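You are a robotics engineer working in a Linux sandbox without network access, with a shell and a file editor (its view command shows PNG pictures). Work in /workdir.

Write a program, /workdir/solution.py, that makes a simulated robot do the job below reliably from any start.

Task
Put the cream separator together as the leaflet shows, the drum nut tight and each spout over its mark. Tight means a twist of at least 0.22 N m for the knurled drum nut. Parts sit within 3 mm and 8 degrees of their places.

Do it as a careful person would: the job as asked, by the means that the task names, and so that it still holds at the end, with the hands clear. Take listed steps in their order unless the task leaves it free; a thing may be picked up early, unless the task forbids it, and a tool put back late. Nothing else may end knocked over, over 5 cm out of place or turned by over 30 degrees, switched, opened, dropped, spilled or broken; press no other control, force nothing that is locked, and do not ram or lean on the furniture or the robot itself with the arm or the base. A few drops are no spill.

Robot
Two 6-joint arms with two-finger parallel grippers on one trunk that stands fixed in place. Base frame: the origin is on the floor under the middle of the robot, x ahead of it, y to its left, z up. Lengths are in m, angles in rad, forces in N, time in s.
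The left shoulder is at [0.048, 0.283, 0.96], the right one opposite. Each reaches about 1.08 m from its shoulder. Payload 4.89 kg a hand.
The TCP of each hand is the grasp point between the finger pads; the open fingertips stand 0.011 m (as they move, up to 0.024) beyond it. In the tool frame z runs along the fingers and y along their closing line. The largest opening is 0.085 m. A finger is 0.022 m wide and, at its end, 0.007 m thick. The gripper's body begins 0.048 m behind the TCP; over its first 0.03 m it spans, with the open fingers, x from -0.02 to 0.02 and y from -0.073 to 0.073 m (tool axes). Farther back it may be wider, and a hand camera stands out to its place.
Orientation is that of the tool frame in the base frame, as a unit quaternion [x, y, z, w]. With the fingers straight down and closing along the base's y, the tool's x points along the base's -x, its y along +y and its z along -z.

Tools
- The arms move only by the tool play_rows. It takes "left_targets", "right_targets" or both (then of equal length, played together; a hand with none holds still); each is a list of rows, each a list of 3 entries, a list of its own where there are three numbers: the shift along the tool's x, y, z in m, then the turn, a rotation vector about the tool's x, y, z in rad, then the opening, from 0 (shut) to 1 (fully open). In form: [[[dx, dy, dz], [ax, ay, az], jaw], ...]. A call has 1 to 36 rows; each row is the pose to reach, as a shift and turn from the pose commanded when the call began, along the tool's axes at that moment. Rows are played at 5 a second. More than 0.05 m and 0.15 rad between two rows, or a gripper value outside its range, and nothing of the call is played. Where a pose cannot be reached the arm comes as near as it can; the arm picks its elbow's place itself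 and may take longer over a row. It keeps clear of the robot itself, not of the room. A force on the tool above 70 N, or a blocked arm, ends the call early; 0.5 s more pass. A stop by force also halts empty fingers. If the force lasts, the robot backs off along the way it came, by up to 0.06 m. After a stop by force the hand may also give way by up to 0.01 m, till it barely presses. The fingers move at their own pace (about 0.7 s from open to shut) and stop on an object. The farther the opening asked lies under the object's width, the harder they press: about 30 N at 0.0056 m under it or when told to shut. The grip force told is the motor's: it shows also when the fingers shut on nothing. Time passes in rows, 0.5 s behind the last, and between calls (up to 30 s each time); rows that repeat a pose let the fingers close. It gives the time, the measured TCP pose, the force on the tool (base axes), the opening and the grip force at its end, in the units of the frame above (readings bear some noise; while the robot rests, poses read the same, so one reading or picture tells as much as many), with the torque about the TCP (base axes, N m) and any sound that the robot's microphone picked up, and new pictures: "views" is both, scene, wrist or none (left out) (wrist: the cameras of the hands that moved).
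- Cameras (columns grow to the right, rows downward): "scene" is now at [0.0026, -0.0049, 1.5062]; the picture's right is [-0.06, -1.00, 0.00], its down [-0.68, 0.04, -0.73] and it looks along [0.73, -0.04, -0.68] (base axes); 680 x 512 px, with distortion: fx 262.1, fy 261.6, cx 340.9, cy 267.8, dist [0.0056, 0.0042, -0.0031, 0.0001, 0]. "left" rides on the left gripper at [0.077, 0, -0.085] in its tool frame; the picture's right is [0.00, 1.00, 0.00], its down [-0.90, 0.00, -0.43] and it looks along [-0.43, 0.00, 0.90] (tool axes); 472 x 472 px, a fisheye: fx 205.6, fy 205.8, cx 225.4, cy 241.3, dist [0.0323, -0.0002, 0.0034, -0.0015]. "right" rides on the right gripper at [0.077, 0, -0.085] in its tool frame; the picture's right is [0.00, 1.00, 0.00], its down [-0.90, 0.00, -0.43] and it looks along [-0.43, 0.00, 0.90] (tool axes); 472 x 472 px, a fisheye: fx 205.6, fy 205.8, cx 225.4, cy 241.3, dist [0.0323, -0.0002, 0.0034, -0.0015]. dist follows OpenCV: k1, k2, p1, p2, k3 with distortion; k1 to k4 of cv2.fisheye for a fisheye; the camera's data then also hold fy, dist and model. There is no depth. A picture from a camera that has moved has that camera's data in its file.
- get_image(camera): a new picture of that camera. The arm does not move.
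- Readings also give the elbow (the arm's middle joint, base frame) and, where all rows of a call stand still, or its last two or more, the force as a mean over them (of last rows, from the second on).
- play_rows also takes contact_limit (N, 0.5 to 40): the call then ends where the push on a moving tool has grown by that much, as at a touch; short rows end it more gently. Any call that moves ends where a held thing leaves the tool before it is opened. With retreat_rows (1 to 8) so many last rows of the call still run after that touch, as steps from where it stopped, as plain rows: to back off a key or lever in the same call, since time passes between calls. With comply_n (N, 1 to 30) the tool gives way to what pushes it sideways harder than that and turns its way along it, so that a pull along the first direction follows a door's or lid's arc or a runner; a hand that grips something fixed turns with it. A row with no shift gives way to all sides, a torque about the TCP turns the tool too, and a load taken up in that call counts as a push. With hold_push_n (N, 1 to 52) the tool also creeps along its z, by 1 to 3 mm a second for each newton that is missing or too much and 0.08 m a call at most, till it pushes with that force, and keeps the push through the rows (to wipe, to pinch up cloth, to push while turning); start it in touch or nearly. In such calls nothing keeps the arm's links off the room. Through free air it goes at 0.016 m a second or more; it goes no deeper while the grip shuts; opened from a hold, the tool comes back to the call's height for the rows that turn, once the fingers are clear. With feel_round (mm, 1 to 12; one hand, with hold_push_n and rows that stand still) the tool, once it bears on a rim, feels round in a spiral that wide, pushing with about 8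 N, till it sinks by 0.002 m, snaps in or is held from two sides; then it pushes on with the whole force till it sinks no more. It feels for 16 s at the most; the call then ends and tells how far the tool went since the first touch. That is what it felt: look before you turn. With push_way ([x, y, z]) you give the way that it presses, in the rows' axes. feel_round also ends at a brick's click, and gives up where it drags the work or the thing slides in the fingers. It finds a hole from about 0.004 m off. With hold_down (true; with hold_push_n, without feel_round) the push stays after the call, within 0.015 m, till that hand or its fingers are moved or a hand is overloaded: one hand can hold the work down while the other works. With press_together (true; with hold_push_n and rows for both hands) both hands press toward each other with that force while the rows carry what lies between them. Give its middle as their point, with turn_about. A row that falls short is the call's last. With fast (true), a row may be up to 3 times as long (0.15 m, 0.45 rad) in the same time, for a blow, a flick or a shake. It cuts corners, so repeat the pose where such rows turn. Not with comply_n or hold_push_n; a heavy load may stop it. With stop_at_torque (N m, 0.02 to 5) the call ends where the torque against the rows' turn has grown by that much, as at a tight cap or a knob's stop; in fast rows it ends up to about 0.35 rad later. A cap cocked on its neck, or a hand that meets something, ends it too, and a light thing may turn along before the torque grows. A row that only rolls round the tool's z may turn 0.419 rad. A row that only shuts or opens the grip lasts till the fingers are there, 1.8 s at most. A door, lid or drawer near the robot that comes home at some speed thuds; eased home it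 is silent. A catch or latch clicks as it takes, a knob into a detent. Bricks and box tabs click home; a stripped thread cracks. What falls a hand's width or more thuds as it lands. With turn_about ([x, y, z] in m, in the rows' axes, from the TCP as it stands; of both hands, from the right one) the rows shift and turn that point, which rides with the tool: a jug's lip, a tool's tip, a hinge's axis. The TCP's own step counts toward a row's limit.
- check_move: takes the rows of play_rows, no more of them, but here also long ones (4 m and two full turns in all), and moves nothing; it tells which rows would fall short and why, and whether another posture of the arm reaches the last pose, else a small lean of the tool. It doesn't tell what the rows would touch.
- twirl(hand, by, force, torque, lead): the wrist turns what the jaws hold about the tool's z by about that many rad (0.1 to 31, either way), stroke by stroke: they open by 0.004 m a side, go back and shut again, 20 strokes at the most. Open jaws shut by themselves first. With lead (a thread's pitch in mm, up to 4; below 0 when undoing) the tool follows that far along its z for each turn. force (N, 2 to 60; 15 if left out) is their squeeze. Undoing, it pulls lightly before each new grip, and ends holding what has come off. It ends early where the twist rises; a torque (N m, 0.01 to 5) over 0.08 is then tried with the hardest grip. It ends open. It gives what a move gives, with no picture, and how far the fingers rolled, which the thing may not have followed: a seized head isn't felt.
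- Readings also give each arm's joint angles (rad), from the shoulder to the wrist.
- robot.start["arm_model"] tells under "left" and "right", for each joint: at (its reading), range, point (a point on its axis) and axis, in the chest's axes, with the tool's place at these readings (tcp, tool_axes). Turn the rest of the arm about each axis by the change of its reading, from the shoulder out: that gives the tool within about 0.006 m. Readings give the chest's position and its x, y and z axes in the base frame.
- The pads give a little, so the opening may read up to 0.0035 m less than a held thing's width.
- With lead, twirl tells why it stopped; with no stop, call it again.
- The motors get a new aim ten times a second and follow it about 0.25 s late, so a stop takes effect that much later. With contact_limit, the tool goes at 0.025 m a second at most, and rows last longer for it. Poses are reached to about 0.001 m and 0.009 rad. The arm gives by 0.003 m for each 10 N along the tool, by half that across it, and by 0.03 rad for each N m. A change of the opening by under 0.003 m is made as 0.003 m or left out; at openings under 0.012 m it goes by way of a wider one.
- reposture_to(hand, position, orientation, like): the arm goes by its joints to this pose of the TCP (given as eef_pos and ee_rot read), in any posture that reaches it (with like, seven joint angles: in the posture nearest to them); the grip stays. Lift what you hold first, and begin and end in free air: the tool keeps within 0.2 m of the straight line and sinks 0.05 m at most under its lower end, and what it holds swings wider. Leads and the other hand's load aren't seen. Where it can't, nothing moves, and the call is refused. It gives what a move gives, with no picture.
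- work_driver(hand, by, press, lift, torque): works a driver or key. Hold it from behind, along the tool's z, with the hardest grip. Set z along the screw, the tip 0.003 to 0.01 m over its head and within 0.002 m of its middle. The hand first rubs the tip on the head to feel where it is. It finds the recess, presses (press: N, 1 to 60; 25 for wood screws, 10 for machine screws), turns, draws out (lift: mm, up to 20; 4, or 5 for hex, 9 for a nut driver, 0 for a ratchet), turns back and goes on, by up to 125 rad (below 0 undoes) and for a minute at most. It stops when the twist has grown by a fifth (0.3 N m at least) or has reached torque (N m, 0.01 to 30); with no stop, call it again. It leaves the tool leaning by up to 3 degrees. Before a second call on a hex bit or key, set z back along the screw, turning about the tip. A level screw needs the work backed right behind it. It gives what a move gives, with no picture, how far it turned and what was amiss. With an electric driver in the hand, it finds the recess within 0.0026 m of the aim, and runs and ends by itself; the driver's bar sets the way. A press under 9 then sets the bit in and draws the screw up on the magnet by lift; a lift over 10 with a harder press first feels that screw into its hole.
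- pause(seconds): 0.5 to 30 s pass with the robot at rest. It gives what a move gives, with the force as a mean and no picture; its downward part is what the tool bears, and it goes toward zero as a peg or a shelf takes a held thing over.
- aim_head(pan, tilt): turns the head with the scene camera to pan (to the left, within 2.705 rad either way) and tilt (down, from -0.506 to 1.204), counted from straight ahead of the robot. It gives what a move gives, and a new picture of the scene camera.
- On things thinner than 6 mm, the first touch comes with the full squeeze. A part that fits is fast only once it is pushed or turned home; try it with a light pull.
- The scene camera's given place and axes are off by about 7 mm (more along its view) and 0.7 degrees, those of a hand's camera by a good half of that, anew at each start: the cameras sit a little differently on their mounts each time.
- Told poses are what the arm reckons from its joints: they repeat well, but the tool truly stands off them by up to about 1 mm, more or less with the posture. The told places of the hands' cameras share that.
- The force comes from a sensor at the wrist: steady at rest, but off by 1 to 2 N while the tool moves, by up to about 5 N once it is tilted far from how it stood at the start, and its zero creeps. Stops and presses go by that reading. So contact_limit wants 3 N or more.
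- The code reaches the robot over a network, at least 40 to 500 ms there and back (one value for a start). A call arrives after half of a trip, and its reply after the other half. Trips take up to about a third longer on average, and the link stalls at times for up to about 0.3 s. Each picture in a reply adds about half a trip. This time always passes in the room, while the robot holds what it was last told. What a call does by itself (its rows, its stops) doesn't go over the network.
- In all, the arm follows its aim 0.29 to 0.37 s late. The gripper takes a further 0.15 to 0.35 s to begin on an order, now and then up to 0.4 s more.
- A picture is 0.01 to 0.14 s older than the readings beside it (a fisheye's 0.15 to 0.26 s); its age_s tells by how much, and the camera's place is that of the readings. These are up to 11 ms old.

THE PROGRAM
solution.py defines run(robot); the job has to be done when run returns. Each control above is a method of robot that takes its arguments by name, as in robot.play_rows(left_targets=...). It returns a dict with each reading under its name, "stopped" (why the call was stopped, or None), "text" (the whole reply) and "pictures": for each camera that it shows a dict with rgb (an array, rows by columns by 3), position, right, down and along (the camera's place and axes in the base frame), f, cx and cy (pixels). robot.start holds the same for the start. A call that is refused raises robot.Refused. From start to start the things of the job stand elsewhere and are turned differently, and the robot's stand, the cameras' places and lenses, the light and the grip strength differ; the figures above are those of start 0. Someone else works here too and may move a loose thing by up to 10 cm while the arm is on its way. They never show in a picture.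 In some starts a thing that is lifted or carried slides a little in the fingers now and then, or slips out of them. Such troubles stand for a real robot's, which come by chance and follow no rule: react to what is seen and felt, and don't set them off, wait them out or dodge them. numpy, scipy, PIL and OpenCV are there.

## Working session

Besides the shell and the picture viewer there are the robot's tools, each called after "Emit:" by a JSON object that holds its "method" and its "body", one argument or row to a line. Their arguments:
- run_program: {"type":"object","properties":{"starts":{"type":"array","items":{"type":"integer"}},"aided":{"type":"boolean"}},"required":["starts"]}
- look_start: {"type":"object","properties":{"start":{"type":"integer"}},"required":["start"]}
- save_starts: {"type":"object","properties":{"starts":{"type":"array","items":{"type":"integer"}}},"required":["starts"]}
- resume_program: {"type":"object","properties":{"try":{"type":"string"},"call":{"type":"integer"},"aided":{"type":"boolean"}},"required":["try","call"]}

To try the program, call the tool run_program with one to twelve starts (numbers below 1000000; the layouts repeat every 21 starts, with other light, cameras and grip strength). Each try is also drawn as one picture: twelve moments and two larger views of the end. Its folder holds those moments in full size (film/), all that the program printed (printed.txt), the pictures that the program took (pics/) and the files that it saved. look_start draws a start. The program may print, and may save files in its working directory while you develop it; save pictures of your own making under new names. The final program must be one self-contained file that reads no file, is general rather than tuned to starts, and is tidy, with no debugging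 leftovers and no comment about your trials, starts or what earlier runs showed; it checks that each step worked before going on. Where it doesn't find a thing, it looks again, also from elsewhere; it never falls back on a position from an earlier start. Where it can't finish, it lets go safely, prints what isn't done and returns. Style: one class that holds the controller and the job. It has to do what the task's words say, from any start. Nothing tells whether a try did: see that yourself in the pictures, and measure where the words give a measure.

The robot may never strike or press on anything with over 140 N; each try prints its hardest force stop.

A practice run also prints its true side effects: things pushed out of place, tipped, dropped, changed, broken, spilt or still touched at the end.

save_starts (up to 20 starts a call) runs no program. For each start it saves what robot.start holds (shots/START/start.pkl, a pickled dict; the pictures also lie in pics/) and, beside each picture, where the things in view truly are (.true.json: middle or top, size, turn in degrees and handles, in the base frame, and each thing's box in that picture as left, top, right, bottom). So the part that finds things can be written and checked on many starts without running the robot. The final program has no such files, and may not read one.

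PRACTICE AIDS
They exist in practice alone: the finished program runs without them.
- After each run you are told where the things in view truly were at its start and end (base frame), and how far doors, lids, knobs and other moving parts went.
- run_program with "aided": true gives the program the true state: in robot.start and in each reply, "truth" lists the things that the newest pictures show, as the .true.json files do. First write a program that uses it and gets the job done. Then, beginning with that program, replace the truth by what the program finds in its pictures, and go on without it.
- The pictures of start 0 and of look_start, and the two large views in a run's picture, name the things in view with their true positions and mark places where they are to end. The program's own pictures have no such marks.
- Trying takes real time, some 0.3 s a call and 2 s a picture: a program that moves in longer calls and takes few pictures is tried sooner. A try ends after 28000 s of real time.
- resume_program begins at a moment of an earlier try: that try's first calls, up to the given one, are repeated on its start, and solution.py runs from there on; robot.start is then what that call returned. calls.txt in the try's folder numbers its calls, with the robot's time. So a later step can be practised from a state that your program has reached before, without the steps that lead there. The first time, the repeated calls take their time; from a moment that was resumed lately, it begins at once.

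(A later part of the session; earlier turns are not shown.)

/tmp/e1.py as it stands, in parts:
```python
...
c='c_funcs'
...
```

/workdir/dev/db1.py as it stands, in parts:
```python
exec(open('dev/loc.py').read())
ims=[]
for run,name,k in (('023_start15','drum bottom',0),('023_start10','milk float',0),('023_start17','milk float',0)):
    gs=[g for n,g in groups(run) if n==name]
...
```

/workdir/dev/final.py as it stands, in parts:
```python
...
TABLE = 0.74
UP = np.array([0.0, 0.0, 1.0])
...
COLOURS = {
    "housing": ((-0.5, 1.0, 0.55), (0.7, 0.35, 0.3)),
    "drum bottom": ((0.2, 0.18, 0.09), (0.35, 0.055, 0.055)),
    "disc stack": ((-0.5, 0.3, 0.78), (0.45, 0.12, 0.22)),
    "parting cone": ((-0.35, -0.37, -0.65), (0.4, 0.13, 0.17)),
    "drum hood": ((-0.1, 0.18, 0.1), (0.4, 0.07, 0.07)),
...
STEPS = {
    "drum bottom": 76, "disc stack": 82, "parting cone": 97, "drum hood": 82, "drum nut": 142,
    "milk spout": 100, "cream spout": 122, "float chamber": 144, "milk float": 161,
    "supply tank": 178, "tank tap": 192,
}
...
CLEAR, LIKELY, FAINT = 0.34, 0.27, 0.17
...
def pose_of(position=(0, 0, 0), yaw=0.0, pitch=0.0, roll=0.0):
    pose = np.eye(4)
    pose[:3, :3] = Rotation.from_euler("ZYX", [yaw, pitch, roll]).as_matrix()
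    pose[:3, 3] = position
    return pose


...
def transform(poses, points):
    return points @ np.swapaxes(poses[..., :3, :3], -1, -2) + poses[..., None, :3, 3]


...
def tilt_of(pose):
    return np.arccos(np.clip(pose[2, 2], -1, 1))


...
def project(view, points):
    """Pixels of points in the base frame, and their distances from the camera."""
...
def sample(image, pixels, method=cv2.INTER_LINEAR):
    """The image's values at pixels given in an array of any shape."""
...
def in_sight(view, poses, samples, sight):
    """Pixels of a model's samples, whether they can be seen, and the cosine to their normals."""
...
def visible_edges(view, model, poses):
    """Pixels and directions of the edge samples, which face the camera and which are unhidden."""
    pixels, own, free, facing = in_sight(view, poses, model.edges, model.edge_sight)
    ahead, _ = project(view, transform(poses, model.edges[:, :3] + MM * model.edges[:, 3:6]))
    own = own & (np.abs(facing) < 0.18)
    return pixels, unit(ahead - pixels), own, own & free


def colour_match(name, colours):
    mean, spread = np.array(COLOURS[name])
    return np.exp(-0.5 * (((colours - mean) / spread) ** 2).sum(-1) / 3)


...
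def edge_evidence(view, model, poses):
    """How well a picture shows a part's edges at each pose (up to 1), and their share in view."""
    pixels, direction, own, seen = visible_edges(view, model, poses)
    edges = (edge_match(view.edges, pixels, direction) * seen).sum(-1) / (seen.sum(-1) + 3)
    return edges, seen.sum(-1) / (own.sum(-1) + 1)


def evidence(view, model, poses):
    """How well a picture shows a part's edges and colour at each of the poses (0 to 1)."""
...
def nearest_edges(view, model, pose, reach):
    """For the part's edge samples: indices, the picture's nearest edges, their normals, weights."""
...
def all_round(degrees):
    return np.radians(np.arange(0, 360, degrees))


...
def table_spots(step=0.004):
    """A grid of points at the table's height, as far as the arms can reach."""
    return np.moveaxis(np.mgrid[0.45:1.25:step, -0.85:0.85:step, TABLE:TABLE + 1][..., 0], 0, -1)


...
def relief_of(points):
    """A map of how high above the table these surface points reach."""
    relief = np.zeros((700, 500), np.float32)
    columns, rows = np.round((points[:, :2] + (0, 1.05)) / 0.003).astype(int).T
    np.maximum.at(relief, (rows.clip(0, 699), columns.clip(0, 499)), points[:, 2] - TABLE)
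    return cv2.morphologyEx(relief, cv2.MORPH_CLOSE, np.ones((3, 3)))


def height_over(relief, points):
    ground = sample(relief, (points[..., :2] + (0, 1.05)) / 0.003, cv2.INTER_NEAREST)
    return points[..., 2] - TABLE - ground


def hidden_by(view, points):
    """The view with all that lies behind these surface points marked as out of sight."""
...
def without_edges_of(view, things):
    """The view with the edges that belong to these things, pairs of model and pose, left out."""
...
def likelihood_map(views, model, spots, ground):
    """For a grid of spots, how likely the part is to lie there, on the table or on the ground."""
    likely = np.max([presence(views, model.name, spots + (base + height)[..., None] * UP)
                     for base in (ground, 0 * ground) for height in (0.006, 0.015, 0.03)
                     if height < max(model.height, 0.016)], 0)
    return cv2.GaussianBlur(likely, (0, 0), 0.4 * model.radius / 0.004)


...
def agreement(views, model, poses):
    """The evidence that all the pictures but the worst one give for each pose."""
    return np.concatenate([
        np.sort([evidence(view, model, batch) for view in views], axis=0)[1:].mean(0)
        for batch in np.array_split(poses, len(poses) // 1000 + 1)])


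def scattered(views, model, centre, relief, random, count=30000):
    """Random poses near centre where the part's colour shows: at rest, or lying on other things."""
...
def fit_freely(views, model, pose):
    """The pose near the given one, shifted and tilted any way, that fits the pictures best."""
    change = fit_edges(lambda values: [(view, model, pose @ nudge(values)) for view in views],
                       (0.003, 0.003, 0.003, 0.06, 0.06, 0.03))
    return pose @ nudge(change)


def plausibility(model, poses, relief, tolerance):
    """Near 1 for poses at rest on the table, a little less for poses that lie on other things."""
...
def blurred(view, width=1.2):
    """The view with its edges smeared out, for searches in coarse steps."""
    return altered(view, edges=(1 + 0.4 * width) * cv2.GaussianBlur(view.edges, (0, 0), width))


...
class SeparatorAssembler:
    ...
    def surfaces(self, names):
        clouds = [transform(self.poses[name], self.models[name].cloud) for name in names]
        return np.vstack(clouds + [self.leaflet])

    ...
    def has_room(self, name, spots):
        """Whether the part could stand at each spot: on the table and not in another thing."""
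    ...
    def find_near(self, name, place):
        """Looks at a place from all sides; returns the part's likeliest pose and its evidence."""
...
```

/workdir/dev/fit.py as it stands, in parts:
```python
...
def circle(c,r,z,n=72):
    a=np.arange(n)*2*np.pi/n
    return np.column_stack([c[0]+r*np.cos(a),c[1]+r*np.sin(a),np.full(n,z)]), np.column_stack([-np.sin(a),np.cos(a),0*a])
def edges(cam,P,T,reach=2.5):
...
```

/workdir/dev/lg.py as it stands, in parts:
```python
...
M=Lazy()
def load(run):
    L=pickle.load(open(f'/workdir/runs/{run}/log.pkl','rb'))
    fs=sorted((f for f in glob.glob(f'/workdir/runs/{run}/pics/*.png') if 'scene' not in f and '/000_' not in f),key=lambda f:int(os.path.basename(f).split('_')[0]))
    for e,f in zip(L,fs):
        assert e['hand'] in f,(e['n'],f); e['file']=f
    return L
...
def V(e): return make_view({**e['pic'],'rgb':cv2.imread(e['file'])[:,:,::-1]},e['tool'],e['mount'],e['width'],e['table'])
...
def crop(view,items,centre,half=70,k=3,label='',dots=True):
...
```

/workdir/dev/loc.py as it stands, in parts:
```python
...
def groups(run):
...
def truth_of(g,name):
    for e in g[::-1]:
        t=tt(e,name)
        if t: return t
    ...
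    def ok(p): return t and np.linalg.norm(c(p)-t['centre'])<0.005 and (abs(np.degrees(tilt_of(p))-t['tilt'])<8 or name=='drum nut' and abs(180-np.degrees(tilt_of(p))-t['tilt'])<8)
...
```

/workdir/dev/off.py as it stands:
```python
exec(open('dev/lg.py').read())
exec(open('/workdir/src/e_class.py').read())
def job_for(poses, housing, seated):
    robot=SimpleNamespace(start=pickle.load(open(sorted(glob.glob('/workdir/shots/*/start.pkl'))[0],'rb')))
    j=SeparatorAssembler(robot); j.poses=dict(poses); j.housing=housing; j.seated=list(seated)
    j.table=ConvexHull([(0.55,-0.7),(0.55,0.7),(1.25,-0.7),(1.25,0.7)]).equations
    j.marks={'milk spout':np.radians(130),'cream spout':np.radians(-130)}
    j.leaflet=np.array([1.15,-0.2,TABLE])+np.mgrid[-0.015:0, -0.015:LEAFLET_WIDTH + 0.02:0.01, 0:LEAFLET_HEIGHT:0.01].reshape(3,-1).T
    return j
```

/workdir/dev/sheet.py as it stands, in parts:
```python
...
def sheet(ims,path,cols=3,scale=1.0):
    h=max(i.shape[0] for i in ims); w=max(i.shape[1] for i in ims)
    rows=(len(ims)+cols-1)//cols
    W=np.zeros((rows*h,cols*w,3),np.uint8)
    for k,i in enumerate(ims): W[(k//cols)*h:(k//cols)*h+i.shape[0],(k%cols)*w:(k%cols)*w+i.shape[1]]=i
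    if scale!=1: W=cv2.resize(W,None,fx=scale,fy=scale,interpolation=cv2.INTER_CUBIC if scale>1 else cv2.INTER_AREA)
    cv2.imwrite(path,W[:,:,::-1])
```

View /workdir/dev/o.png

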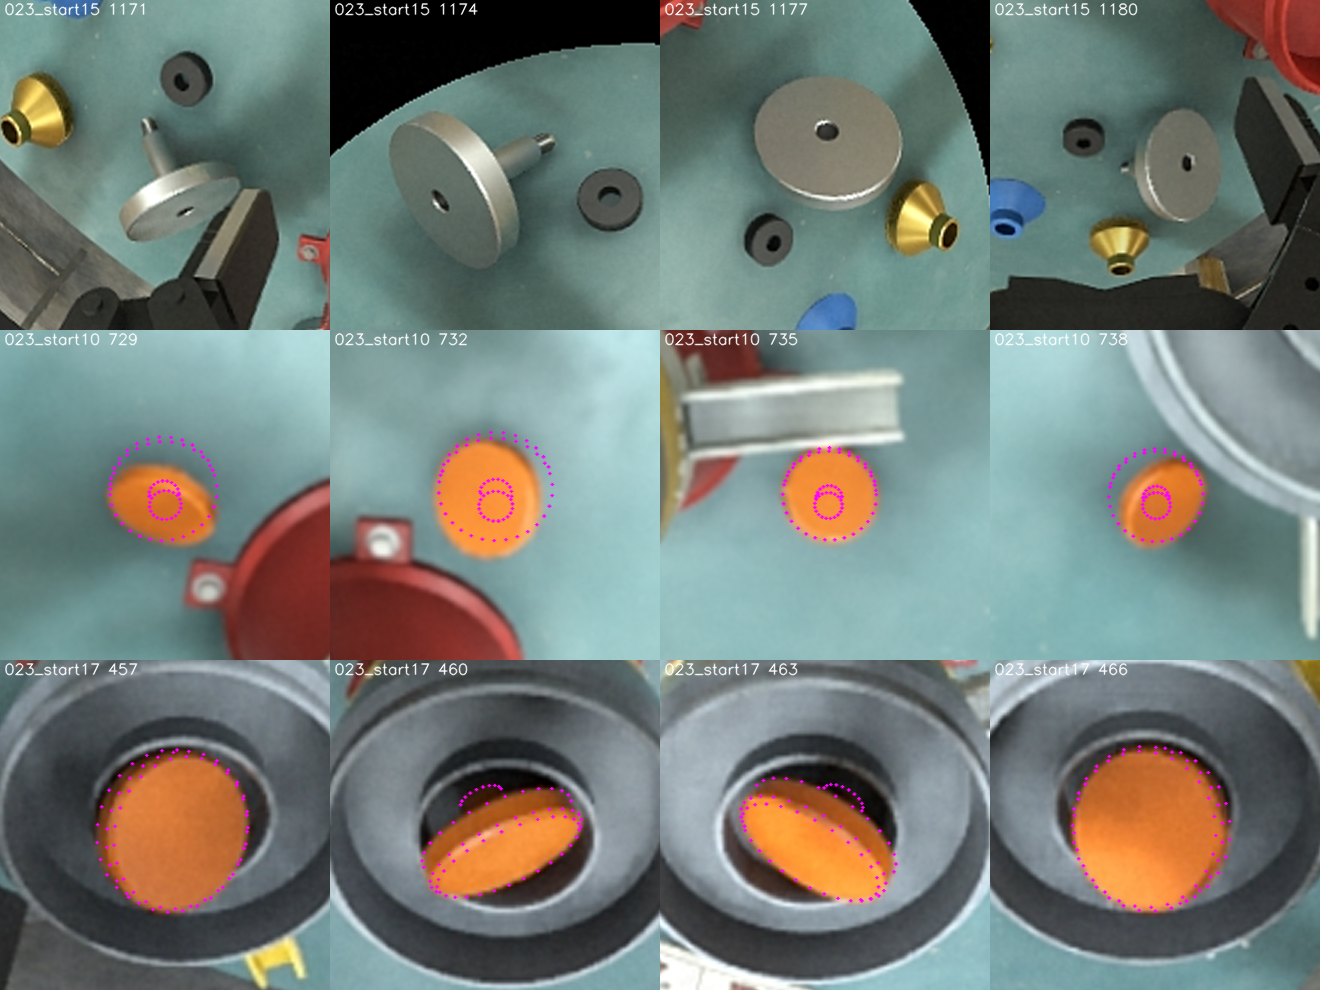

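```bash
cd /workdir && cat > dev/fl1.py <<'E'
exec(open('dev/loc.py').read())
name='milk float'; m=M[name]; print(np.degrees(m.rests), len(m.edges), len(m.faces))
ims=[]
for run,n in (('023_start10',738),('023_start17',466)):
    g=[g for nm,g in groups(run) if g[-1]['n']==n][0]; t=truth_of(g,name)
    e=g[-1]; P={k:v for k,v in e['poses'].items() if k!=name}
    known=np.vstack([transform(p,M[k].cloud) for k,p in P.items()])
    views=[without_edges_of(hidden_by(V(x),known),[(M[k],p) for k,p in P.items()]) for x in g]
    poses=np.array([pose_of(t['centre'],y,np.radians(141))@pose_of(-m.height/2*UP) for y in all_round(5)])
    sc=np.mean([edge_evidence(blurred(v,2),m,poses)[0] for v in views],0); p=poses[sc.argmax()]
    for _ in range(2): p=fit_freely(views,m,p)
    print(run,'tilt',np.degrees(tilt_of(p)),'centre',p@(0,0,m.height/2,1),t['centre'])
    print(' edge',[np.round(edge_evidence(v,m,p),2) for v in views],'ev',[round(float(evidence(v,m,p)),2) for v in views],'agree',agreement(views,m,p[None]),'plaus',plausibility(m,p[None],relief_of(known),0.004), 'low',transform(p,m.cloud)[:,2].min()-TABLE)
    for v in views:
        px,facing,free,cos=in_sight(v,p,m.faces,m.face_sight); ok=facing&free&(cos>0.1); print('  colours',ok.sum(),sample(v.colour,px)[ok].mean(0) if ok.any() else None, 'table',v.table)
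    ims+=[crop(v,[(m,p)],t['centre'],half=55,k=3,label=f"{run} {x['n']}") for v,x in zip(views,g)]
sheet(ims,'dev/o.png',cols=4)
E
OMP_NUM_THREADS=1 python dev/fl1.py
```

```text
[[  0.   80. ]
 [ 90.   96. ]
 [142.  157.5]
 [178.5 180. ]] 143 40
023_start10 tilt 140.708119802228 centre [0.78 0.17 0.75 1.  ] [0.784, 0.174, 0.753]
 edge [array([0.67, 0.99]), array([0.78, 0.99]), array([0.83, 0.9 ]), array([0.74, 0.99])] ev [0.16, 0.38, 0.42, 0.21] agree [0.34] plaus [0.99] low 0.0006052260095440465
  colours 16 [-0.57  0.82  1.32] table [153.64 196.69 196.26]
  colours 16 [-0.32  0.76  1.21] table [154.71 199.33 198.76]
  colours 16 [-0.29  0.75  1.21] table [145.92 188.17 188.04]
  colours 16 [-0.51  0.82  1.27] table [151.86 196.17 196.14]
023_start17 tilt 141.47566819758129 centre [0.79 0.   0.91 1.  ] [0.795, 0.004, 0.914]
 edge [array([0.79, 0.7 ]), array([0.67, 0.59]), array([0.66, 0.72]), array([0.75, 0.72])] ev [0.45, 0.37, 0.3, 0.31] agree [0.38] plaus [0.85] low 0.161278338905664
  colours 16 [-0.34  0.77  1.07] table [135.06 171.28 176.17]
  colours 15 [-0.17  0.74  1.2 ] table [129.47 165.74 170.39]
  colours 14 [-0.3   0.69  1.31] table [153.18 195.83 200.54]
  colours 16 [-0.38  0.79  1.21] table [144.25 183.66 188.48]
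```

```bash
cd /workdir && cat > dev/fl2.py <<'E'
exec(open('dev/loc.py').read())
name='milk float'; m=M[name]
run,n='023_start10',738
g=[g for nm,g in groups(run) if g[-1]['n']==n][0]; t=truth_of(g,name)
e=g[-1]; P={k:v for k,v in e['poses'].items() if k!=name}
known=np.vstack([transform(p,M[k].cloud) for k,p in P.items()]); relief=relief_of(known)
views=[without_edges_of(hidden_by(V(x),known),[(M[k],p) for k,p in P.items()]) for x in g]
poses=np.array([pose_of(t['centre'],y,np.radians(141))@pose_of(-m.height/2*UP) for y in all_round(5)])
sc=np.mean([edge_evidence(blurred(v,2),m,poses)[0] for v in views],0); T=poses[sc.argmax()]
for _ in range(2): T=fit_freely(views,m,T)
place=np.array([*t['centre'][:2],TABLE]); random=np.random.default_rng(0)
spots=table_spots(); L=likelihood_map(views,m,spots,-height_over(relief,spots)); d=np.hypot(*np.moveaxis(spots-place,-1,0)[:2])
print('like at truth',L[d<0.005].max(),'max',L[d<0.18].max(),(spots[d<0.18][L[d<0.18].argmax()]-place)*1000,'weight share',(L[d<0.012]**3).sum()/(L[d<0.18]**3).sum())
S=scattered(views,m,place,relief,random)
mid=lambda p:(p@(0,0,m.height/2,1))[...,:3]
dist=np.linalg.norm(mid(S)-mid(T),axis=1); ang=np.degrees(np.arccos((S[:,:3,2]@T[:3,2]).clip(-1,1)))
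print('near',((dist<0.008)&(ang<20)).sum(),(dist<0.008).sum())
for step in (1,0.6,0.2):
    rough=[blurred(v,3*step) for v in views]
    print(step,'truth',agreement(rough,m,T[None]),plausibility(m,T[None],relief,0.003+0.005*step))
    s=agreement(rough,m,S)*plausibility(m,S,relief,0.003+0.005*step)
    for i in np.argsort(-s)[:5]: print('   ',round(s[i],2),np.round((mid(S[i])-mid(T))*1000),round(np.degrees(tilt_of(S[i]))),round(ang[i]))
    nn=(dist<0.008)&(ang<20)
    if nn.any(): print('  best near',s[nn].max(),(s>s[nn].max()).sum())
E
OMP_NUM_THREADS=1 python dev/fl2.py
```

```text
like at truth 0.4359145981316836 max 0.44154803163283607 [6. 4. 0.] weight share 0.26471247559960726
near 126 2281
1 truth [0.47] [1.]
    0.49 [-3.  0. -3.] 178 38
    0.49 [-3.  1. -3.] 178 38
    0.49 [-3. -1. -3.] 178 38
    0.49 [-3.  0. -3.] 178 38
    0.49 [-3.  0. -3.] 178 38
  best near 0.46197964542326525 40
0.6 truth [0.48] [1.]
    0.5 [-3.  0. -3.] 178 38
    0.5 [-3. -1. -3.] 178 38
    0.49 [-3.  0. -3.] 178 38
    0.49 [-3.  1. -3.] 178 38
    0.49 [-3.  0. -3.] 178 38
  best near 0.46958633758480667 24
0.2 truth [0.41] [0.99]
    0.43 [-3.  0. -3.] 178 38
    0.43 [-3. -1. -3.] 178 38
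    0.43 [-3.  0. -3.] 178 38
    0.43 [-3.  0. -3.] 178 38
    0.42 [-3.  1. -3.] 178 38
  best near 0.4097393795652214 12
```

```bash
cd /workdir && cat >> dev/fl2.py <<'E'
B=S[s.argmax()]; B2=fit_freely(views,m,B)
for p in (T,B,B2):
    print(np.degrees(tilt_of(p)).round(),' edge',[np.round(edge_evidence(v,m,p),2) for v in views],'ev',[round(float(evidence(v,m,p)),2) for v in views],'n',[int(visible_edges(v,m,p)[3].sum()) for v in views])
sheet([crop(v,[(m,p)],t['centre'],half=55,k=3) for p in (T,B) for v in views],'dev/o.png',cols=4)
E
OMP_NUM_THREADS=1 python dev/fl2.py | tail -3
```

```text
141.0  edge [array([0.67, 0.99]), array([0.78, 0.99]), array([0.83, 0.9 ]), array([0.74, 0.99])] ev [0.16, 0.38, 0.42, 0.21] n [68, 69, 64, 66]
178.0  edge [array([0.44, 0.99]), array([0.74, 0.99]), array([0.82, 0.94]), array([0.56, 0.99])] ev [0.13, 0.41, 0.44, 0.22] n [69, 69, 67, 69]
165.0  edge [array([0.6 , 0.99]), array([0.79, 0.99]), array([0.83, 0.88]), array([0.7 , 0.99])] ev [0.17, 0.43, 0.44, 0.27] n [70, 69, 61, 71]
```

View /workdir/dev/o.png

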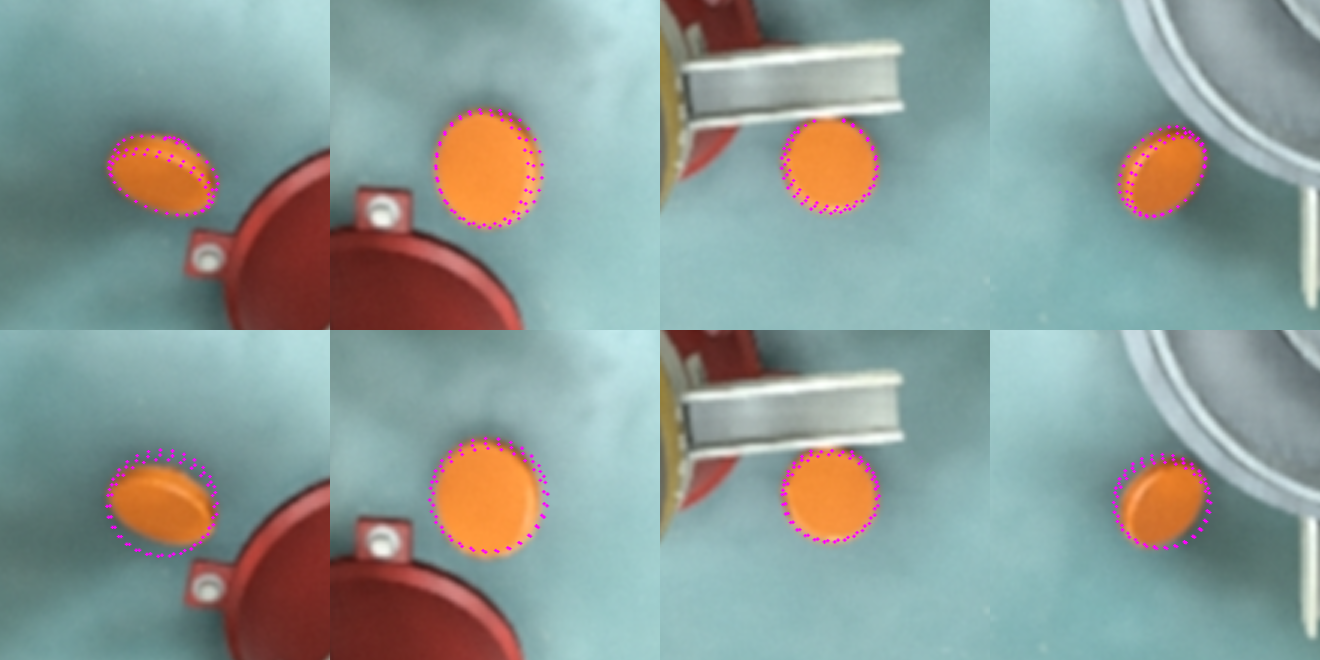

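```bash
cd /workdir && mkdir -p dev/bench && cat > dev/mkbench.py <<'E'
exec(open('dev/loc.py').read())
cases=[]
for d in sorted(glob.glob('runs/0[12]*_start*')):
    run=os.path.basename(d)
    if run[:3]<'014' or not os.path.exists(d+'/log.pkl'): continue
    try: G=groups(run)
    except Exception as x: print(run,'skip',repr(x)[:60]); continue
    seen=set()
    for name,g in G:
        if name not in STEPS: continue
        t=truth_of(g,name)
        if not t or t['centre'][2]<0.7: continue
        place=np.mean([x['tool'][:3,3] for x in g],0)
        if np.hypot(*(place-t['centre'])[:2])>0.15: continue
        key=(name,*np.round(np.array(t['centre'])/0.01).astype(int),round(t['tilt']/10))
        if key in seen: continue
        seen.add(key); cases.append((run,name,t,g))
pickle.dump(cases,open('dev/bench/cases.pkl','wb'))
print(len(cases))
from collections import defaultdict
D=defaultdict(list)
for run,name,t,g in cases: D[name].append(f"{t['tilt']}{'^' if t['centre'][2]>0.81 else ''}")
for k,v in D.items(): print(k,len(v),' '.join(sorted(v,key=lambda s:int(s.strip('^')))))
E
OMP_NUM_THREADS=1 python dev/mkbench.py; df -h /workdir | tail -1
```

```text
225
drum bottom 12 0 0 0 0 0 0^ 0 0^ 0 18^ 28^ 122
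disc stack 19 0 0 0 0 0 0 0 0 0 0 0 0 0 0 6 79^ 80^ 119 150^
parting cone 12 0 0 0 0 0 0 0^ 0 5 120 120 180
drum hood 22 0 0^ 0 0 0^ 0 0 0 0 0 0 0 0 0 17^ 116 116 116 116 116 180 180
drum nut 45 0 0 0 0 0 0 0 0 0 0 0 0 0 0 0 0 0 0 0 0 0 90 90 90 90 90 90 90 90 90 90 90 90 180 180 180^ 180^ 180 180 180 180 180 180 180 180
milk spout 25 0 0 0 0 0 0^ 0 0 0 0 0 0 0 0 0 0 0 0 0 0 1 3^ 180 180 180
float chamber 13 0 0 0 0 0 0 0 180 180 180 180 180 180
supply tank 13 0 0 0 0 0 0 0 0 0 0 0 10^ 11^
tank tap 31 0^ 0^ 0^ 0^ 0^ 0^ 0^ 0^ 0^ 1^ 1^ 1^ 84 84 84 84^ 84 84 84 84 84 84 84 84^ 84 84^ 85 85^ 85 85 85
cream spout 23 0 0 0 0 0 0^ 0 0 0 0 0 0 0 0 1 39^ 41^ 42^ 180 180 180 180 180
milk float 10 0 0 0 0 0 0 36^ 141^ 141 141^
/dev/vda        252G  7.1G   75G   9% /
```

```bash
cd /workdir && cat > dev/bench.py <<'E'
"""usage: bench.py TAG [filter]   runs the real find_near on logged pictures"""
import os,sys; os.environ['OMP_NUM_THREADS']='1'
exec(open('dev/off.py').read())
cv2.setNumThreads(1)
from multiprocessing import Pool
cases=pickle.load(open('dev/bench/cases.pkl','rb'))
def centre(name,p): return (p@(0,0,M[name].height/2,1))[:3]+(0.036*p[:3,0] if 'spout' in name else 0)
def right(name,p,t,tol=0.005):
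    tilt=np.degrees(tilt_of(p))
    return np.linalg.norm(centre(name,p)-t['centre'])<tol and (abs(tilt-t['tilt'])<8 or name=='drum nut' and abs(180-tilt-t['tilt'])<8)
J=None
def prepare(i):
    global J
    run,name,t,g=cases[i]; e=g[-1]
    if J is None: J=job_for(e['poses'],e['housing'],e['seated'])
    J.poses,J.housing,J.seated,J.hand=dict(e['poses']),e['housing'],list(e['seated']),e['hand']; J.refuted=[]; J.random=np.random.default_rng(int(os.environ.get('SEED',0)))
    views=[V(x) for x in g]
    if J.seated: views=[hidden_by(v,J.surfaces(['housing']+J.seated)) for v in views]
    J.look_round=lambda place: views
    place=np.mean([x['tool'][:3,3] for x in g],0); place[2]=TABLE
    return views,place
plain_locate=locate; LAST={}
def locate(*a):
    LAST['views']=a[0]; LAST['relief']=a[3]; LAST['r']=r=plain_locate(*a); return r
def one(i):
    run,name,t,g=cases[i]; views,place=prepare(i); t0=time.time()
    pose,score=J.find_near(name,place); poses,scores=LAST['r']
    ok=np.array([right(name,p,t) for p in poses])
    return dict(i=i,ok=right(name,pose,t),score=score,pose=pose,good=scores[ok].max(initial=0),bad=scores[~ok].max(initial=0),poses=poses,scores=scores,oks=ok,time=time.time()-t0)
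def line(r):
    run,name,t,g=cases[r['i']]; H=g[-1]['poses']['housing'][:3,3]
    return f"{r['i']} {run} {name} true {np.round((t['centre']-H)*1000)}/{t['tilt']} got {np.round((centre(name,r['pose'])-H)*1000)}/{np.degrees(tilt_of(r['pose'])):.0f} good {r['good']:.2f} bad {r['bad']:.2f}"
if __name__=='__main__':
    todo=[i for i,(run,name,t,g) in enumerate(cases) if eval(sys.argv[2] if len(sys.argv)>2 else 'True')]
    with Pool(2) as pool: R=pool.map(one,todo,chunksize=2)
    pickle.dump(R,open(f'dev/bench/{sys.argv[1]}.pkl','wb'))
    print('right',sum(r['ok'] for r in R),'of',len(R),'clear',sum(r['ok'] and r['score']>CLEAR for r in R),'likely',sum(r['ok'] and r['score']>LIKELY for r in R),'time %.1f'%np.mean([r['time'] for r in R]))
    for r in R:
        if not r['ok'] or r['score']<LIKELY: print('WRONG' if not r['ok'] else 'weak ',line(r))
E
nohup python dev/bench.py v6 > dev/bench/v6.txt 2>&1 &
sleep 570; cat dev/bench/v6.txt
```

```text
(no output)
```

```bash
cd /workdir && cmp solution.py dev/solution_v6.py && echo "solution.py is v6"; diff -rq src dev/src_v6; pgrep -af bench.py; cat dev/bench/v6.txt
```

```text
solution.py is v6
```

```bash
cd /workdir && cat > dev/truth_fit.py <<'E'
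"""True poses of the benchmark cases (heading by fit) and the colours that show there."""
src=open('dev/bench.py').read().split("if __name__=='__main__':")[0]; exec(src)
def true_fit(i):
    run,name,t,g=cases[i]; views,place=prepare(i); m=M[name]
    others=[o for o in J.poses if o!=name]; known=J.surfaces(others)
    views=[without_edges_of(hidden_by(v,known),[(M[o],J.poses[o]) for o in others]) for v in views]
    back=pose_of(-m.height/2*UP-(0.036*np.eye(3)[0] if 'spout' in name else 0))
    spins=all_round(6) if 'spout' in name else [0]
    yaws=all_round(6) if 2<t['tilt']<178 or 'spout' not in name else [0]
    poses=np.array([pose_of(t['centre'],y,np.radians(t['tilt']))@pose_of(yaw=s)@back for y in yaws for s in spins])
    sc=np.concatenate([np.mean([edge_evidence(blurred(v,1.5),m,b)[0] for v in views],0) for b in np.array_split(poses,len(poses)//300+1)])
    p=poses[sc.argmax()]
    for _ in range(2): p=fit_freely(views,m,p)
    cols=[]
    for v in views:
        px,facing,free,cos=in_sight(v,p,m.faces,m.face_sight); w=facing*free*np.maximum(cos,0); cols.append(np.c_[sample(v.colour,px),w][w>0.05])
    return dict(pose=p,ok=right(name,p,t),edge=np.array([edge_evidence(v,m,p) for v in views]),agree=agreement(views,m,p[None])[0],cols=np.vstack(cols),plaus=plausibility(m,p[None],relief_of(known),0.004)[0])
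if __name__=='__main__':
    with Pool(2) as pool: T=pool.map(true_fit,range(len(cases)),chunksize=4)
    pickle.dump(T,open('dev/bench/true.pkl','wb'))
    for name in STEPS:
        print(name,'model',COLOURS[name])
        for lab,lo,hi in (('up',0,20),('side',20,135),('down',135,181)):
            ts=[x for x,c in zip(T,cases) if c[1]==name and lo<=c[2]['tilt']<hi and x['ok']]
            if not ts: continue
            C=np.vstack([x['cols'] for x in ts]); C=C[np.random.random(len(C))<C[:,3],:3]
            q=np.percentile(C,(16,50,84),axis=0)
            print('   ',lab,len(ts),'median',q[1],'spread',(q[2]-q[0])/2,'match %.2f'%colour_match(name,C).mean(),'agree min %.2f med %.2f'%(min(x['agree'] for x in ts),np.median([x['agree'] for x in ts])))
    print('unfit',[(i,cases[i][1],cases[i][2]['tilt']) for i,x in enumerate(T) if not x['ok']])
E
for k in $(seq 56); do pgrep -f "dev/bench.py v6" >/dev/null || break; sleep 10; done; cat dev/bench/v6.txt
```

```text
right 220 of 225 clear 207 likely 218 time 8.6
weak  16 014_start10 drum hood true [ -0.   0. 112.]/0 got [ -0.  -0. 113.]/0 good 0.26 bad 0.12
WRONG 33 014_start12 milk float true [-42. 120.  12.]/0 got [-42. 120.  13.]/142 good 0.27 bad 0.36
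WRONG 39 014_start8 drum hood true [  2.   4. 126.]/17 got [ -0.  -0. 129.]/3 good 0.00 bad 0.18
weak  77 019_start10 drum bottom true [-201.   98.   25.]/122 got [-201.   98.   26.]/123 good 0.23 bad 0.08
WRONG 86 019_start10 cream spout true [-24. -26. 114.]/0 got [-24. -26. 138.]/1 good 0.00 bad 0.10
WRONG 111 019_start5 tank tap true [  79. -115.   10.]/84 got [  66. -120.   47.]/178 good 0.00 bad 0.15
WRONG 173 023_start10 milk float true [-16. 124.  13.]/141 got [-20. 123.  13.]/176 good 0.00 bad 0.29
```

```bash
cd /workdir && timeout 570 python dev/truth_fit.py
```

```text
drum bottom model ((0.2, 0.18, 0.09), (0.35, 0.055, 0.055))
    up 10 median [0.15 0.2  0.12] spread [0.34 0.03 0.03] match 0.75 agree min 0.37 med 0.49
    side 2 median [-0.21  0.19  0.12] spread [0.25 0.05 0.06] match 0.57 agree min 0.20 med 0.33
disc stack model ((-0.5, 0.3, 0.78), (0.45, 0.12, 0.22))
    up 15 median [-0.65  0.35  0.91] spread [0.51 0.09 0.16] match 0.65 agree min 0.40 med 0.50
    side 3 median [-0.6   0.37  0.85] spread [0.31 0.11 0.24] match 0.68 agree min 0.29 med 0.36
    down 1 median [-0.17  0.35  0.8 ] spread [0.65 0.08 0.18] match 0.64 agree min 0.46 med 0.46
parting cone model ((-0.35, -0.37, -0.65), (0.4, 0.13, 0.17))
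    up 9 median [-0.36 -0.35 -0.63] spread [0.2  0.06 0.05] match 0.87 agree min 0.28 med 0.64
    side 2 median [-0.44 -0.3  -0.58] spread [0.28 0.11 0.13] match 0.75 agree min 0.44 med 0.47
    down 1 median [-0.38 -0.34 -0.64] spread [0.13 0.07 0.06] match 0.89 agree min 0.61 med 0.61
drum hood model ((-0.1, 0.18, 0.1), (0.4, 0.07, 0.07))
    up 15 median [-0.15  0.18  0.12] spread [0.48 0.08 0.07] match 0.61 agree min 0.26 med 0.43
    side 5 median [-0.24  0.16  0.11] spread [0.41 0.08 0.06] match 0.66 agree min 0.36 med 0.39
    down 2 median [-0.16  0.19  0.1 ] spread [0.21 0.03 0.03] match 0.85 agree min 0.63 med 0.64
drum nut model ((-0.85, 0.18, 0.1), (0.5, 0.08, 0.07))
    up 21 median [-0.64  0.18  0.1 ] spread [0.39 0.04 0.02] match 0.81 agree min 0.46 med 0.57
    side 12 median [-1.15  0.13  0.09] spread [0.37 0.09 0.04] match 0.70 agree min 0.38 med 0.41
    down 12 median [-0.7   0.18  0.1 ] spread [0.45 0.04 0.03] match 0.78 agree min 0.42 med 0.58
milk spout model ((0.3, 0.19, 0.11), (0.22, 0.055, 0.055))
    up 22 median [0.34 0.19 0.12] spread [0.18 0.02 0.03] match 0.83 agree min 0.47 med 0.58
    down 3 median [0.4  0.21 0.1 ] spread [0.05 0.01 0.02] match 0.89 agree min 0.57 med 0.58
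cream spout model ((0.0, 0.3, 1.0), (0.4, 0.11, 0.3))
    up 15 median [0.01 0.35 0.98] spread [0.3  0.09 0.34] match 0.71 agree min 0.11 med 0.57
    side 3 median [-0.18  0.38  1.25] spread [0.26 0.05 0.29] match 0.69 agree min 0.50 med 0.51
    down 5 median [0.11 0.34 1.05] spread [0.16 0.09 0.26] match 0.80 agree min 0.58 med 0.63
float chamber model ((-0.2, 0.13, 0.04), (0.35, 0.045, 0.045))
    up 7 median [-0.01  0.15  0.06] spread [0.24 0.03 0.02] match 0.78 agree min 0.46 med 0.53
    down 6 median [0.17 0.16 0.07] spread [0.17 0.02 0.01] match 0.70 agree min 0.37 med 0.48
milk float model ((0.0, 0.6, 0.85), (0.35, 0.14, 0.25))
    up 6 median [-0.04  0.7   0.91] spread [0.2  0.12 0.22] match 0.72 agree min 0.27 med 0.51
    side 1 median [-0.4   0.78  1.15] spread [0.29 0.07 0.25] match 0.44 agree min 0.35 med 0.35
    down 3 median [-0.27  0.76  1.22] spread [0.11 0.07 0.19] match 0.52 agree min 0.28 med 0.38
supply tank model ((0.0, 0.17, 0.08), (0.4, 0.055, 0.055))
    up 13 median [0.25 0.18 0.09] spread [0.47 0.04 0.03] match 0.72 agree min 0.35 med 0.58
tank tap model ((-0.5, -0.34, 0.14), (0.5, 0.13, 0.1))
    up 12 median [-0.08 -0.26  0.19] spread [0.36 0.18 0.03] match 0.63 agree min 0.38 med 0.40
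    side 19 median [-0.35 -0.39  0.19] spread [0.2  0.1  0.04] match 0.80 agree min 0.20 med 0.38
unfit []
```

```bash
cd /workdir && cat > dev/rank1.py <<'E'
src=open('dev/bench.py').read().split("if __name__=='__main__':")[0]; exec(src)
R=pickle.load(open('dev/bench/v6.pkl','rb')); T=pickle.load(open('dev/bench/true.pkl','rb'))
NEW={**COLOURS,"drum bottom": ((0.1, 0.19, 0.11), (0.4, 0.055, 0.055)),"disc stack": ((-0.55, 0.33, 0.85), (0.5, 0.12, 0.22)),"cream spout": ((0.0, 0.33, 1.05), (0.4, 0.11, 0.32)),
 "milk float": ((-0.1, 0.72, 1.0), (0.35, 0.15, 0.27)),"tank tap": ((-0.35, -0.34, 0.18), (0.5, 0.15, 0.1))}
OLD=dict(COLOURS)
def sharp(view,model,pose):
    index,found,normal,weight=nearest_edges(view,model,pose,2.5)
    off=((found-project(view,transform(pose,model.edges[index,:3]))[0])*normal).sum(1)
    return [(weight**2*np.exp(-(off/s)**2)).sum()/(len(index)+3) for s in (0.6,1.0)]+[(weight**2*np.exp(-(off/0.8)**2)).sum()/((weight**2).sum()+3)]
def f(i):
    run,name,t,g=cases[i]; views,place=prepare(i); m=M[name]
    others=[o for o in J.poses if o!=name]; known=J.surfaces(others)
    views=[without_edges_of(hidden_by(v,known),[(M[o],J.poses[o]) for o in others]) for v in views]
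    P=np.concatenate([R[i]['poses'],T[i]['pose'][None]]); ok=np.r_[R[i]['oks'],True]
    pl=plausibility(m,P,relief_of(known),0.004); pl[8:-1]=1
    COLOURS.update(OLD); a=agreement(views,m,P); COLOURS.update(NEW); b=agreement(views,m,P)
    S=np.array([[sharp(v,m,p) if visible_edges(v,m,p)[3].any() else [0,0,0] for v in views] for p in P])
    return dict(ok=ok,pl=pl,old=a,new=b,S=S)
if __name__=='__main__':
    with Pool(2) as pool: X=pool.map(f,range(len(cases)),chunksize=4)
    pickle.dump(X,open('dev/bench/rank1.pkl','wb'))
E
timeout 570 python dev/rank1.py; cat > dev/rank2.py <<'E'
import pickle,numpy as np
X=pickle.load(open('dev/bench/rank1.pkl','rb')); cases=pickle.load(open('dev/bench/cases.pkl','rb'))
top3=lambda S:np.sort(S,1)[:,1:].mean(1)
V={'old':lambda x:x['old']*x['pl'],'new':lambda x:x['new']*x['pl']}
for k in range(3):
    V[f'new*s{k}']=lambda x,k=k:x['new']*x['pl']*top3(x['S'][...,k])
for n,f in V.items():
    r=np.array([f(x)[x['ok']].max()/(f(x)[~x['ok']].max(initial=0)+1e-6) for x in X]); o=np.argsort(r)[:9]
    print(n,'wrong',(r<1).sum(),'<1.2',(r<1.2).sum(),'<1.5',(r<1.5).sum(),[(int(i),cases[i][1].split()[1],round(float(r[i]),2)) for i in o])
E
python dev/rank2.py
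```

```text
old wrong 4 <1.2 5 <1.5 49 [(86, 'spout', 0.0), (39, 'hood', 0.02), (33, 'float', 0.75), (173, 'float', 0.89), (113, 'tap', 1.18), (66, 'spout', 1.2), (101, 'chamber', 1.21), (171, 'spout', 1.23), (218, 'spout', 1.23)]
new wrong 4 <1.2 5 <1.5 49 [(86, 'spout', 0.0), (39, 'hood', 0.02), (33, 'float', 0.86), (173, 'float', 0.99), (113, 'tap', 1.18), (66, 'spout', 1.21), (101, 'chamber', 1.21), (171, 'spout', 1.23), (218, 'spout', 1.24)]
new*s0 wrong 2 <1.2 2 <1.5 4 [(86, 'spout', 0.0), (39, 'hood', 0.04), (173, 'float', 1.41), (113, 'tap', 1.47), (33, 'float', 1.51), (91, 'tap', 1.64), (102, 'tap', 1.69), (104, 'tap', 1.76), (42, 'tap', 1.82)]
new*s1 wrong 2 <1.2 2 <1.5 5 [(86, 'spout', 0.0), (39, 'hood', 0.03), (173, 'float', 1.23), (33, 'float', 1.24), (113, 'tap', 1.45), (91, 'tap', 1.63), (66, 'spout', 1.67), (102, 'tap', 1.67), (104, 'tap', 1.69)]
new*s2 wrong 2 <1.2 2 <1.5 7 [(86, 'spout', 0.0), (39, 'hood', 0.02), (33, 'float', 1.26), (173, 'float', 1.27), (113, 'tap', 1.33), (91, 'tap', 1.37), (104, 'tap', 1.5), (102, 'tap', 1.51), (142, 'nut', 1.55)]
```

```bash
cd /workdir && cat >> dev/rank2.py <<'E'
np.set_printoptions(precision=2,suppress=True,linewidth=200)
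for name in dict.fromkeys(c[1] for c in cases):
    g=[];b=[]
    for x,c in zip(X,cases):
        if c[1]!=name: continue
        s=top3(x['S'][...,0]); v=x['new']*x['pl']*s
        i=np.where(x['ok'],v,-1).argmax(); g.append((s[i],v[i]))
        if (~x['ok']).any(): i=np.where(~x['ok'],v,-1).argmax(); b.append((s[i],v[i]))
    g,b=np.array(g),np.array(b)
    print(f'{name:14} sharp good',np.percentile(g[:,0],(0,20,50)),'bad',np.percentile(b[:,0],(50,100)),' product good',np.percentile(g[:,1],(0,20,50)),'bad',np.percentile(b[:,1],(50,100)))
E
python dev/rank2.py | tail -11
cat > dev/mkghost.py <<'E'
exec(open('dev/loc.py').read())
cases=[]
for d in sorted(glob.glob('runs/0[12]*_start*')):
    run=os.path.basename(d)
    if run[:3]<'019' or not os.path.exists(d+'/log.pkl'): continue
    G=groups(run); seen=set(); t=None; last=None; count={}
    for name,g in G:
        if name not in STEPS: continue
        t=truth_of(g,name) or (t if name==last else None); last=name
        if not t: continue
        place=np.mean([x['tool'][:3,3] for x in g],0)
        if np.hypot(*(place-t['centre'])[:2])<0.28 and t['centre'][2]>0.7: continue
        key=(name,*np.round(place[:2]/0.12).astype(int))
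        if key in seen or count.get(name,0)>=10: continue
        seen.add(key); count[name]=count.get(name,0)+1; cases.append((run,name,t,g))
pickle.dump(cases,open('dev/bench/ghosts.pkl','wb'))
from collections import Counter; print(len(cases),Counter(c[1] for c in cases))
E
python dev/mkghost.py
```

```text
drum bottom    sharp good [0.33 0.4  0.47] bad [0.15 0.33]  product good [0.09 0.21 0.22] bad [0.03 0.07]
disc stack     sharp good [0.42 0.51 0.57] bad [0.16 0.25]  product good [0.14 0.21 0.29] bad [0.02 0.04]
parting cone   sharp good [0.36 0.45 0.57] bad [0.16 0.21]  product good [0.14 0.25 0.37] bad [0.03 0.05]
drum hood      sharp good [0.31 0.43 0.52] bad [0.13 0.26]  product good [0.   0.14 0.22] bad [0.02 0.06]
drum nut       sharp good [0.42 0.49 0.6 ] bad [0.22 0.38]  product good [0.16 0.24 0.33] bad [0.03 0.09]
milk spout     sharp good [0.37 0.43 0.49] bad [0.25 0.29]  product good [0.18 0.23 0.27] bad [0.09 0.12]
float chamber  sharp good [0.38 0.4  0.52] bad [0.2  0.31]  product good [0.11 0.2  0.25] bad [0.04 0.1 ]
supply tank    sharp good [0.38 0.48 0.6 ] bad [0.1  0.16]  product good [0.2  0.26 0.32] bad [0.01 0.03]
tank tap       sharp good [0.29 0.37 0.46] bad [0.16 0.39]  product good [0.07 0.14 0.19] bad [0.03 0.15]
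cream spout    sharp good [0.35 0.49 0.54] bad [0.26 0.32]  product good [0.   0.27 0.32] bad [0.11 0.16]
milk float     sharp good [0.39 0.53 0.61] bad [0.31 0.66]  product good [0.14 0.25 0.3 ] bad [0.07 0.12]
41 Counter({'drum bottom': 9, 'tank tap': 9, 'drum nut': 9, 'milk float': 5, 'disc stack': 4, 'cream spout': 3, 'drum hood': 1, 'parting cone': 1})
```

```bash
cd /workdir && cat > dev/map1.py <<'E'
exec(open('dev/off.py').read())
L=load('023_start15'); name='drum bottom'
S=[e for e in L if 'hiding_places' in e['why']][:12]
ims=[]
for k in range(3):
    g=S[4*k:4*k+4]; e=g[-1]; j=job_for(e['poses'],e['housing'],e['seated']); j.table=ConvexHull([(0.56,-0.68),(0.56,0.78),(1.2,-0.68),(1.2,0.78)]).equations
    views=[V(x) for x in g]; spots=table_spots(); known=j.surfaces(o for o in j.poses if o!=name)
    likely=likelihood_map([hidden_by(v,known) for v in views],M[name],spots,np.zeros(spots.shape[:2])); room=j.has_room(name,spots)
    im=np.dstack([likely*255/0.6]*3).clip(0,255); im[~room,2]=120
    im=cv2.resize(im.astype(np.uint8),None,fx=2,fy=2); c=((0.308+0.85)/0.002,(0.759-0.45)/0.002); cv2.circle(im,(int(c[0]),int(c[1])),20,(255,0,0)); ims.append(im)
    d=np.hypot(spots[...,0]-0.759,spots[...,1]-0.308); print('at truth',likely[d<0.04].max(),(likely*room)[d<0.06].max(),'max',(likely*room).max())
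sheet(ims,'dev/o.png',cols=1,scale=0.8)
E
OMP_NUM_THREADS=1 python dev/map1.py
```

```text
at truth 0.328608948824928 0.3319853044500482 max 0.7183583640331064
at truth 0.4383977395276077 0.4383977395276077 max 0.7125116282150229
at truth 0.33641975454975365 0.3387549689671273 max 0.7338667153368684
```

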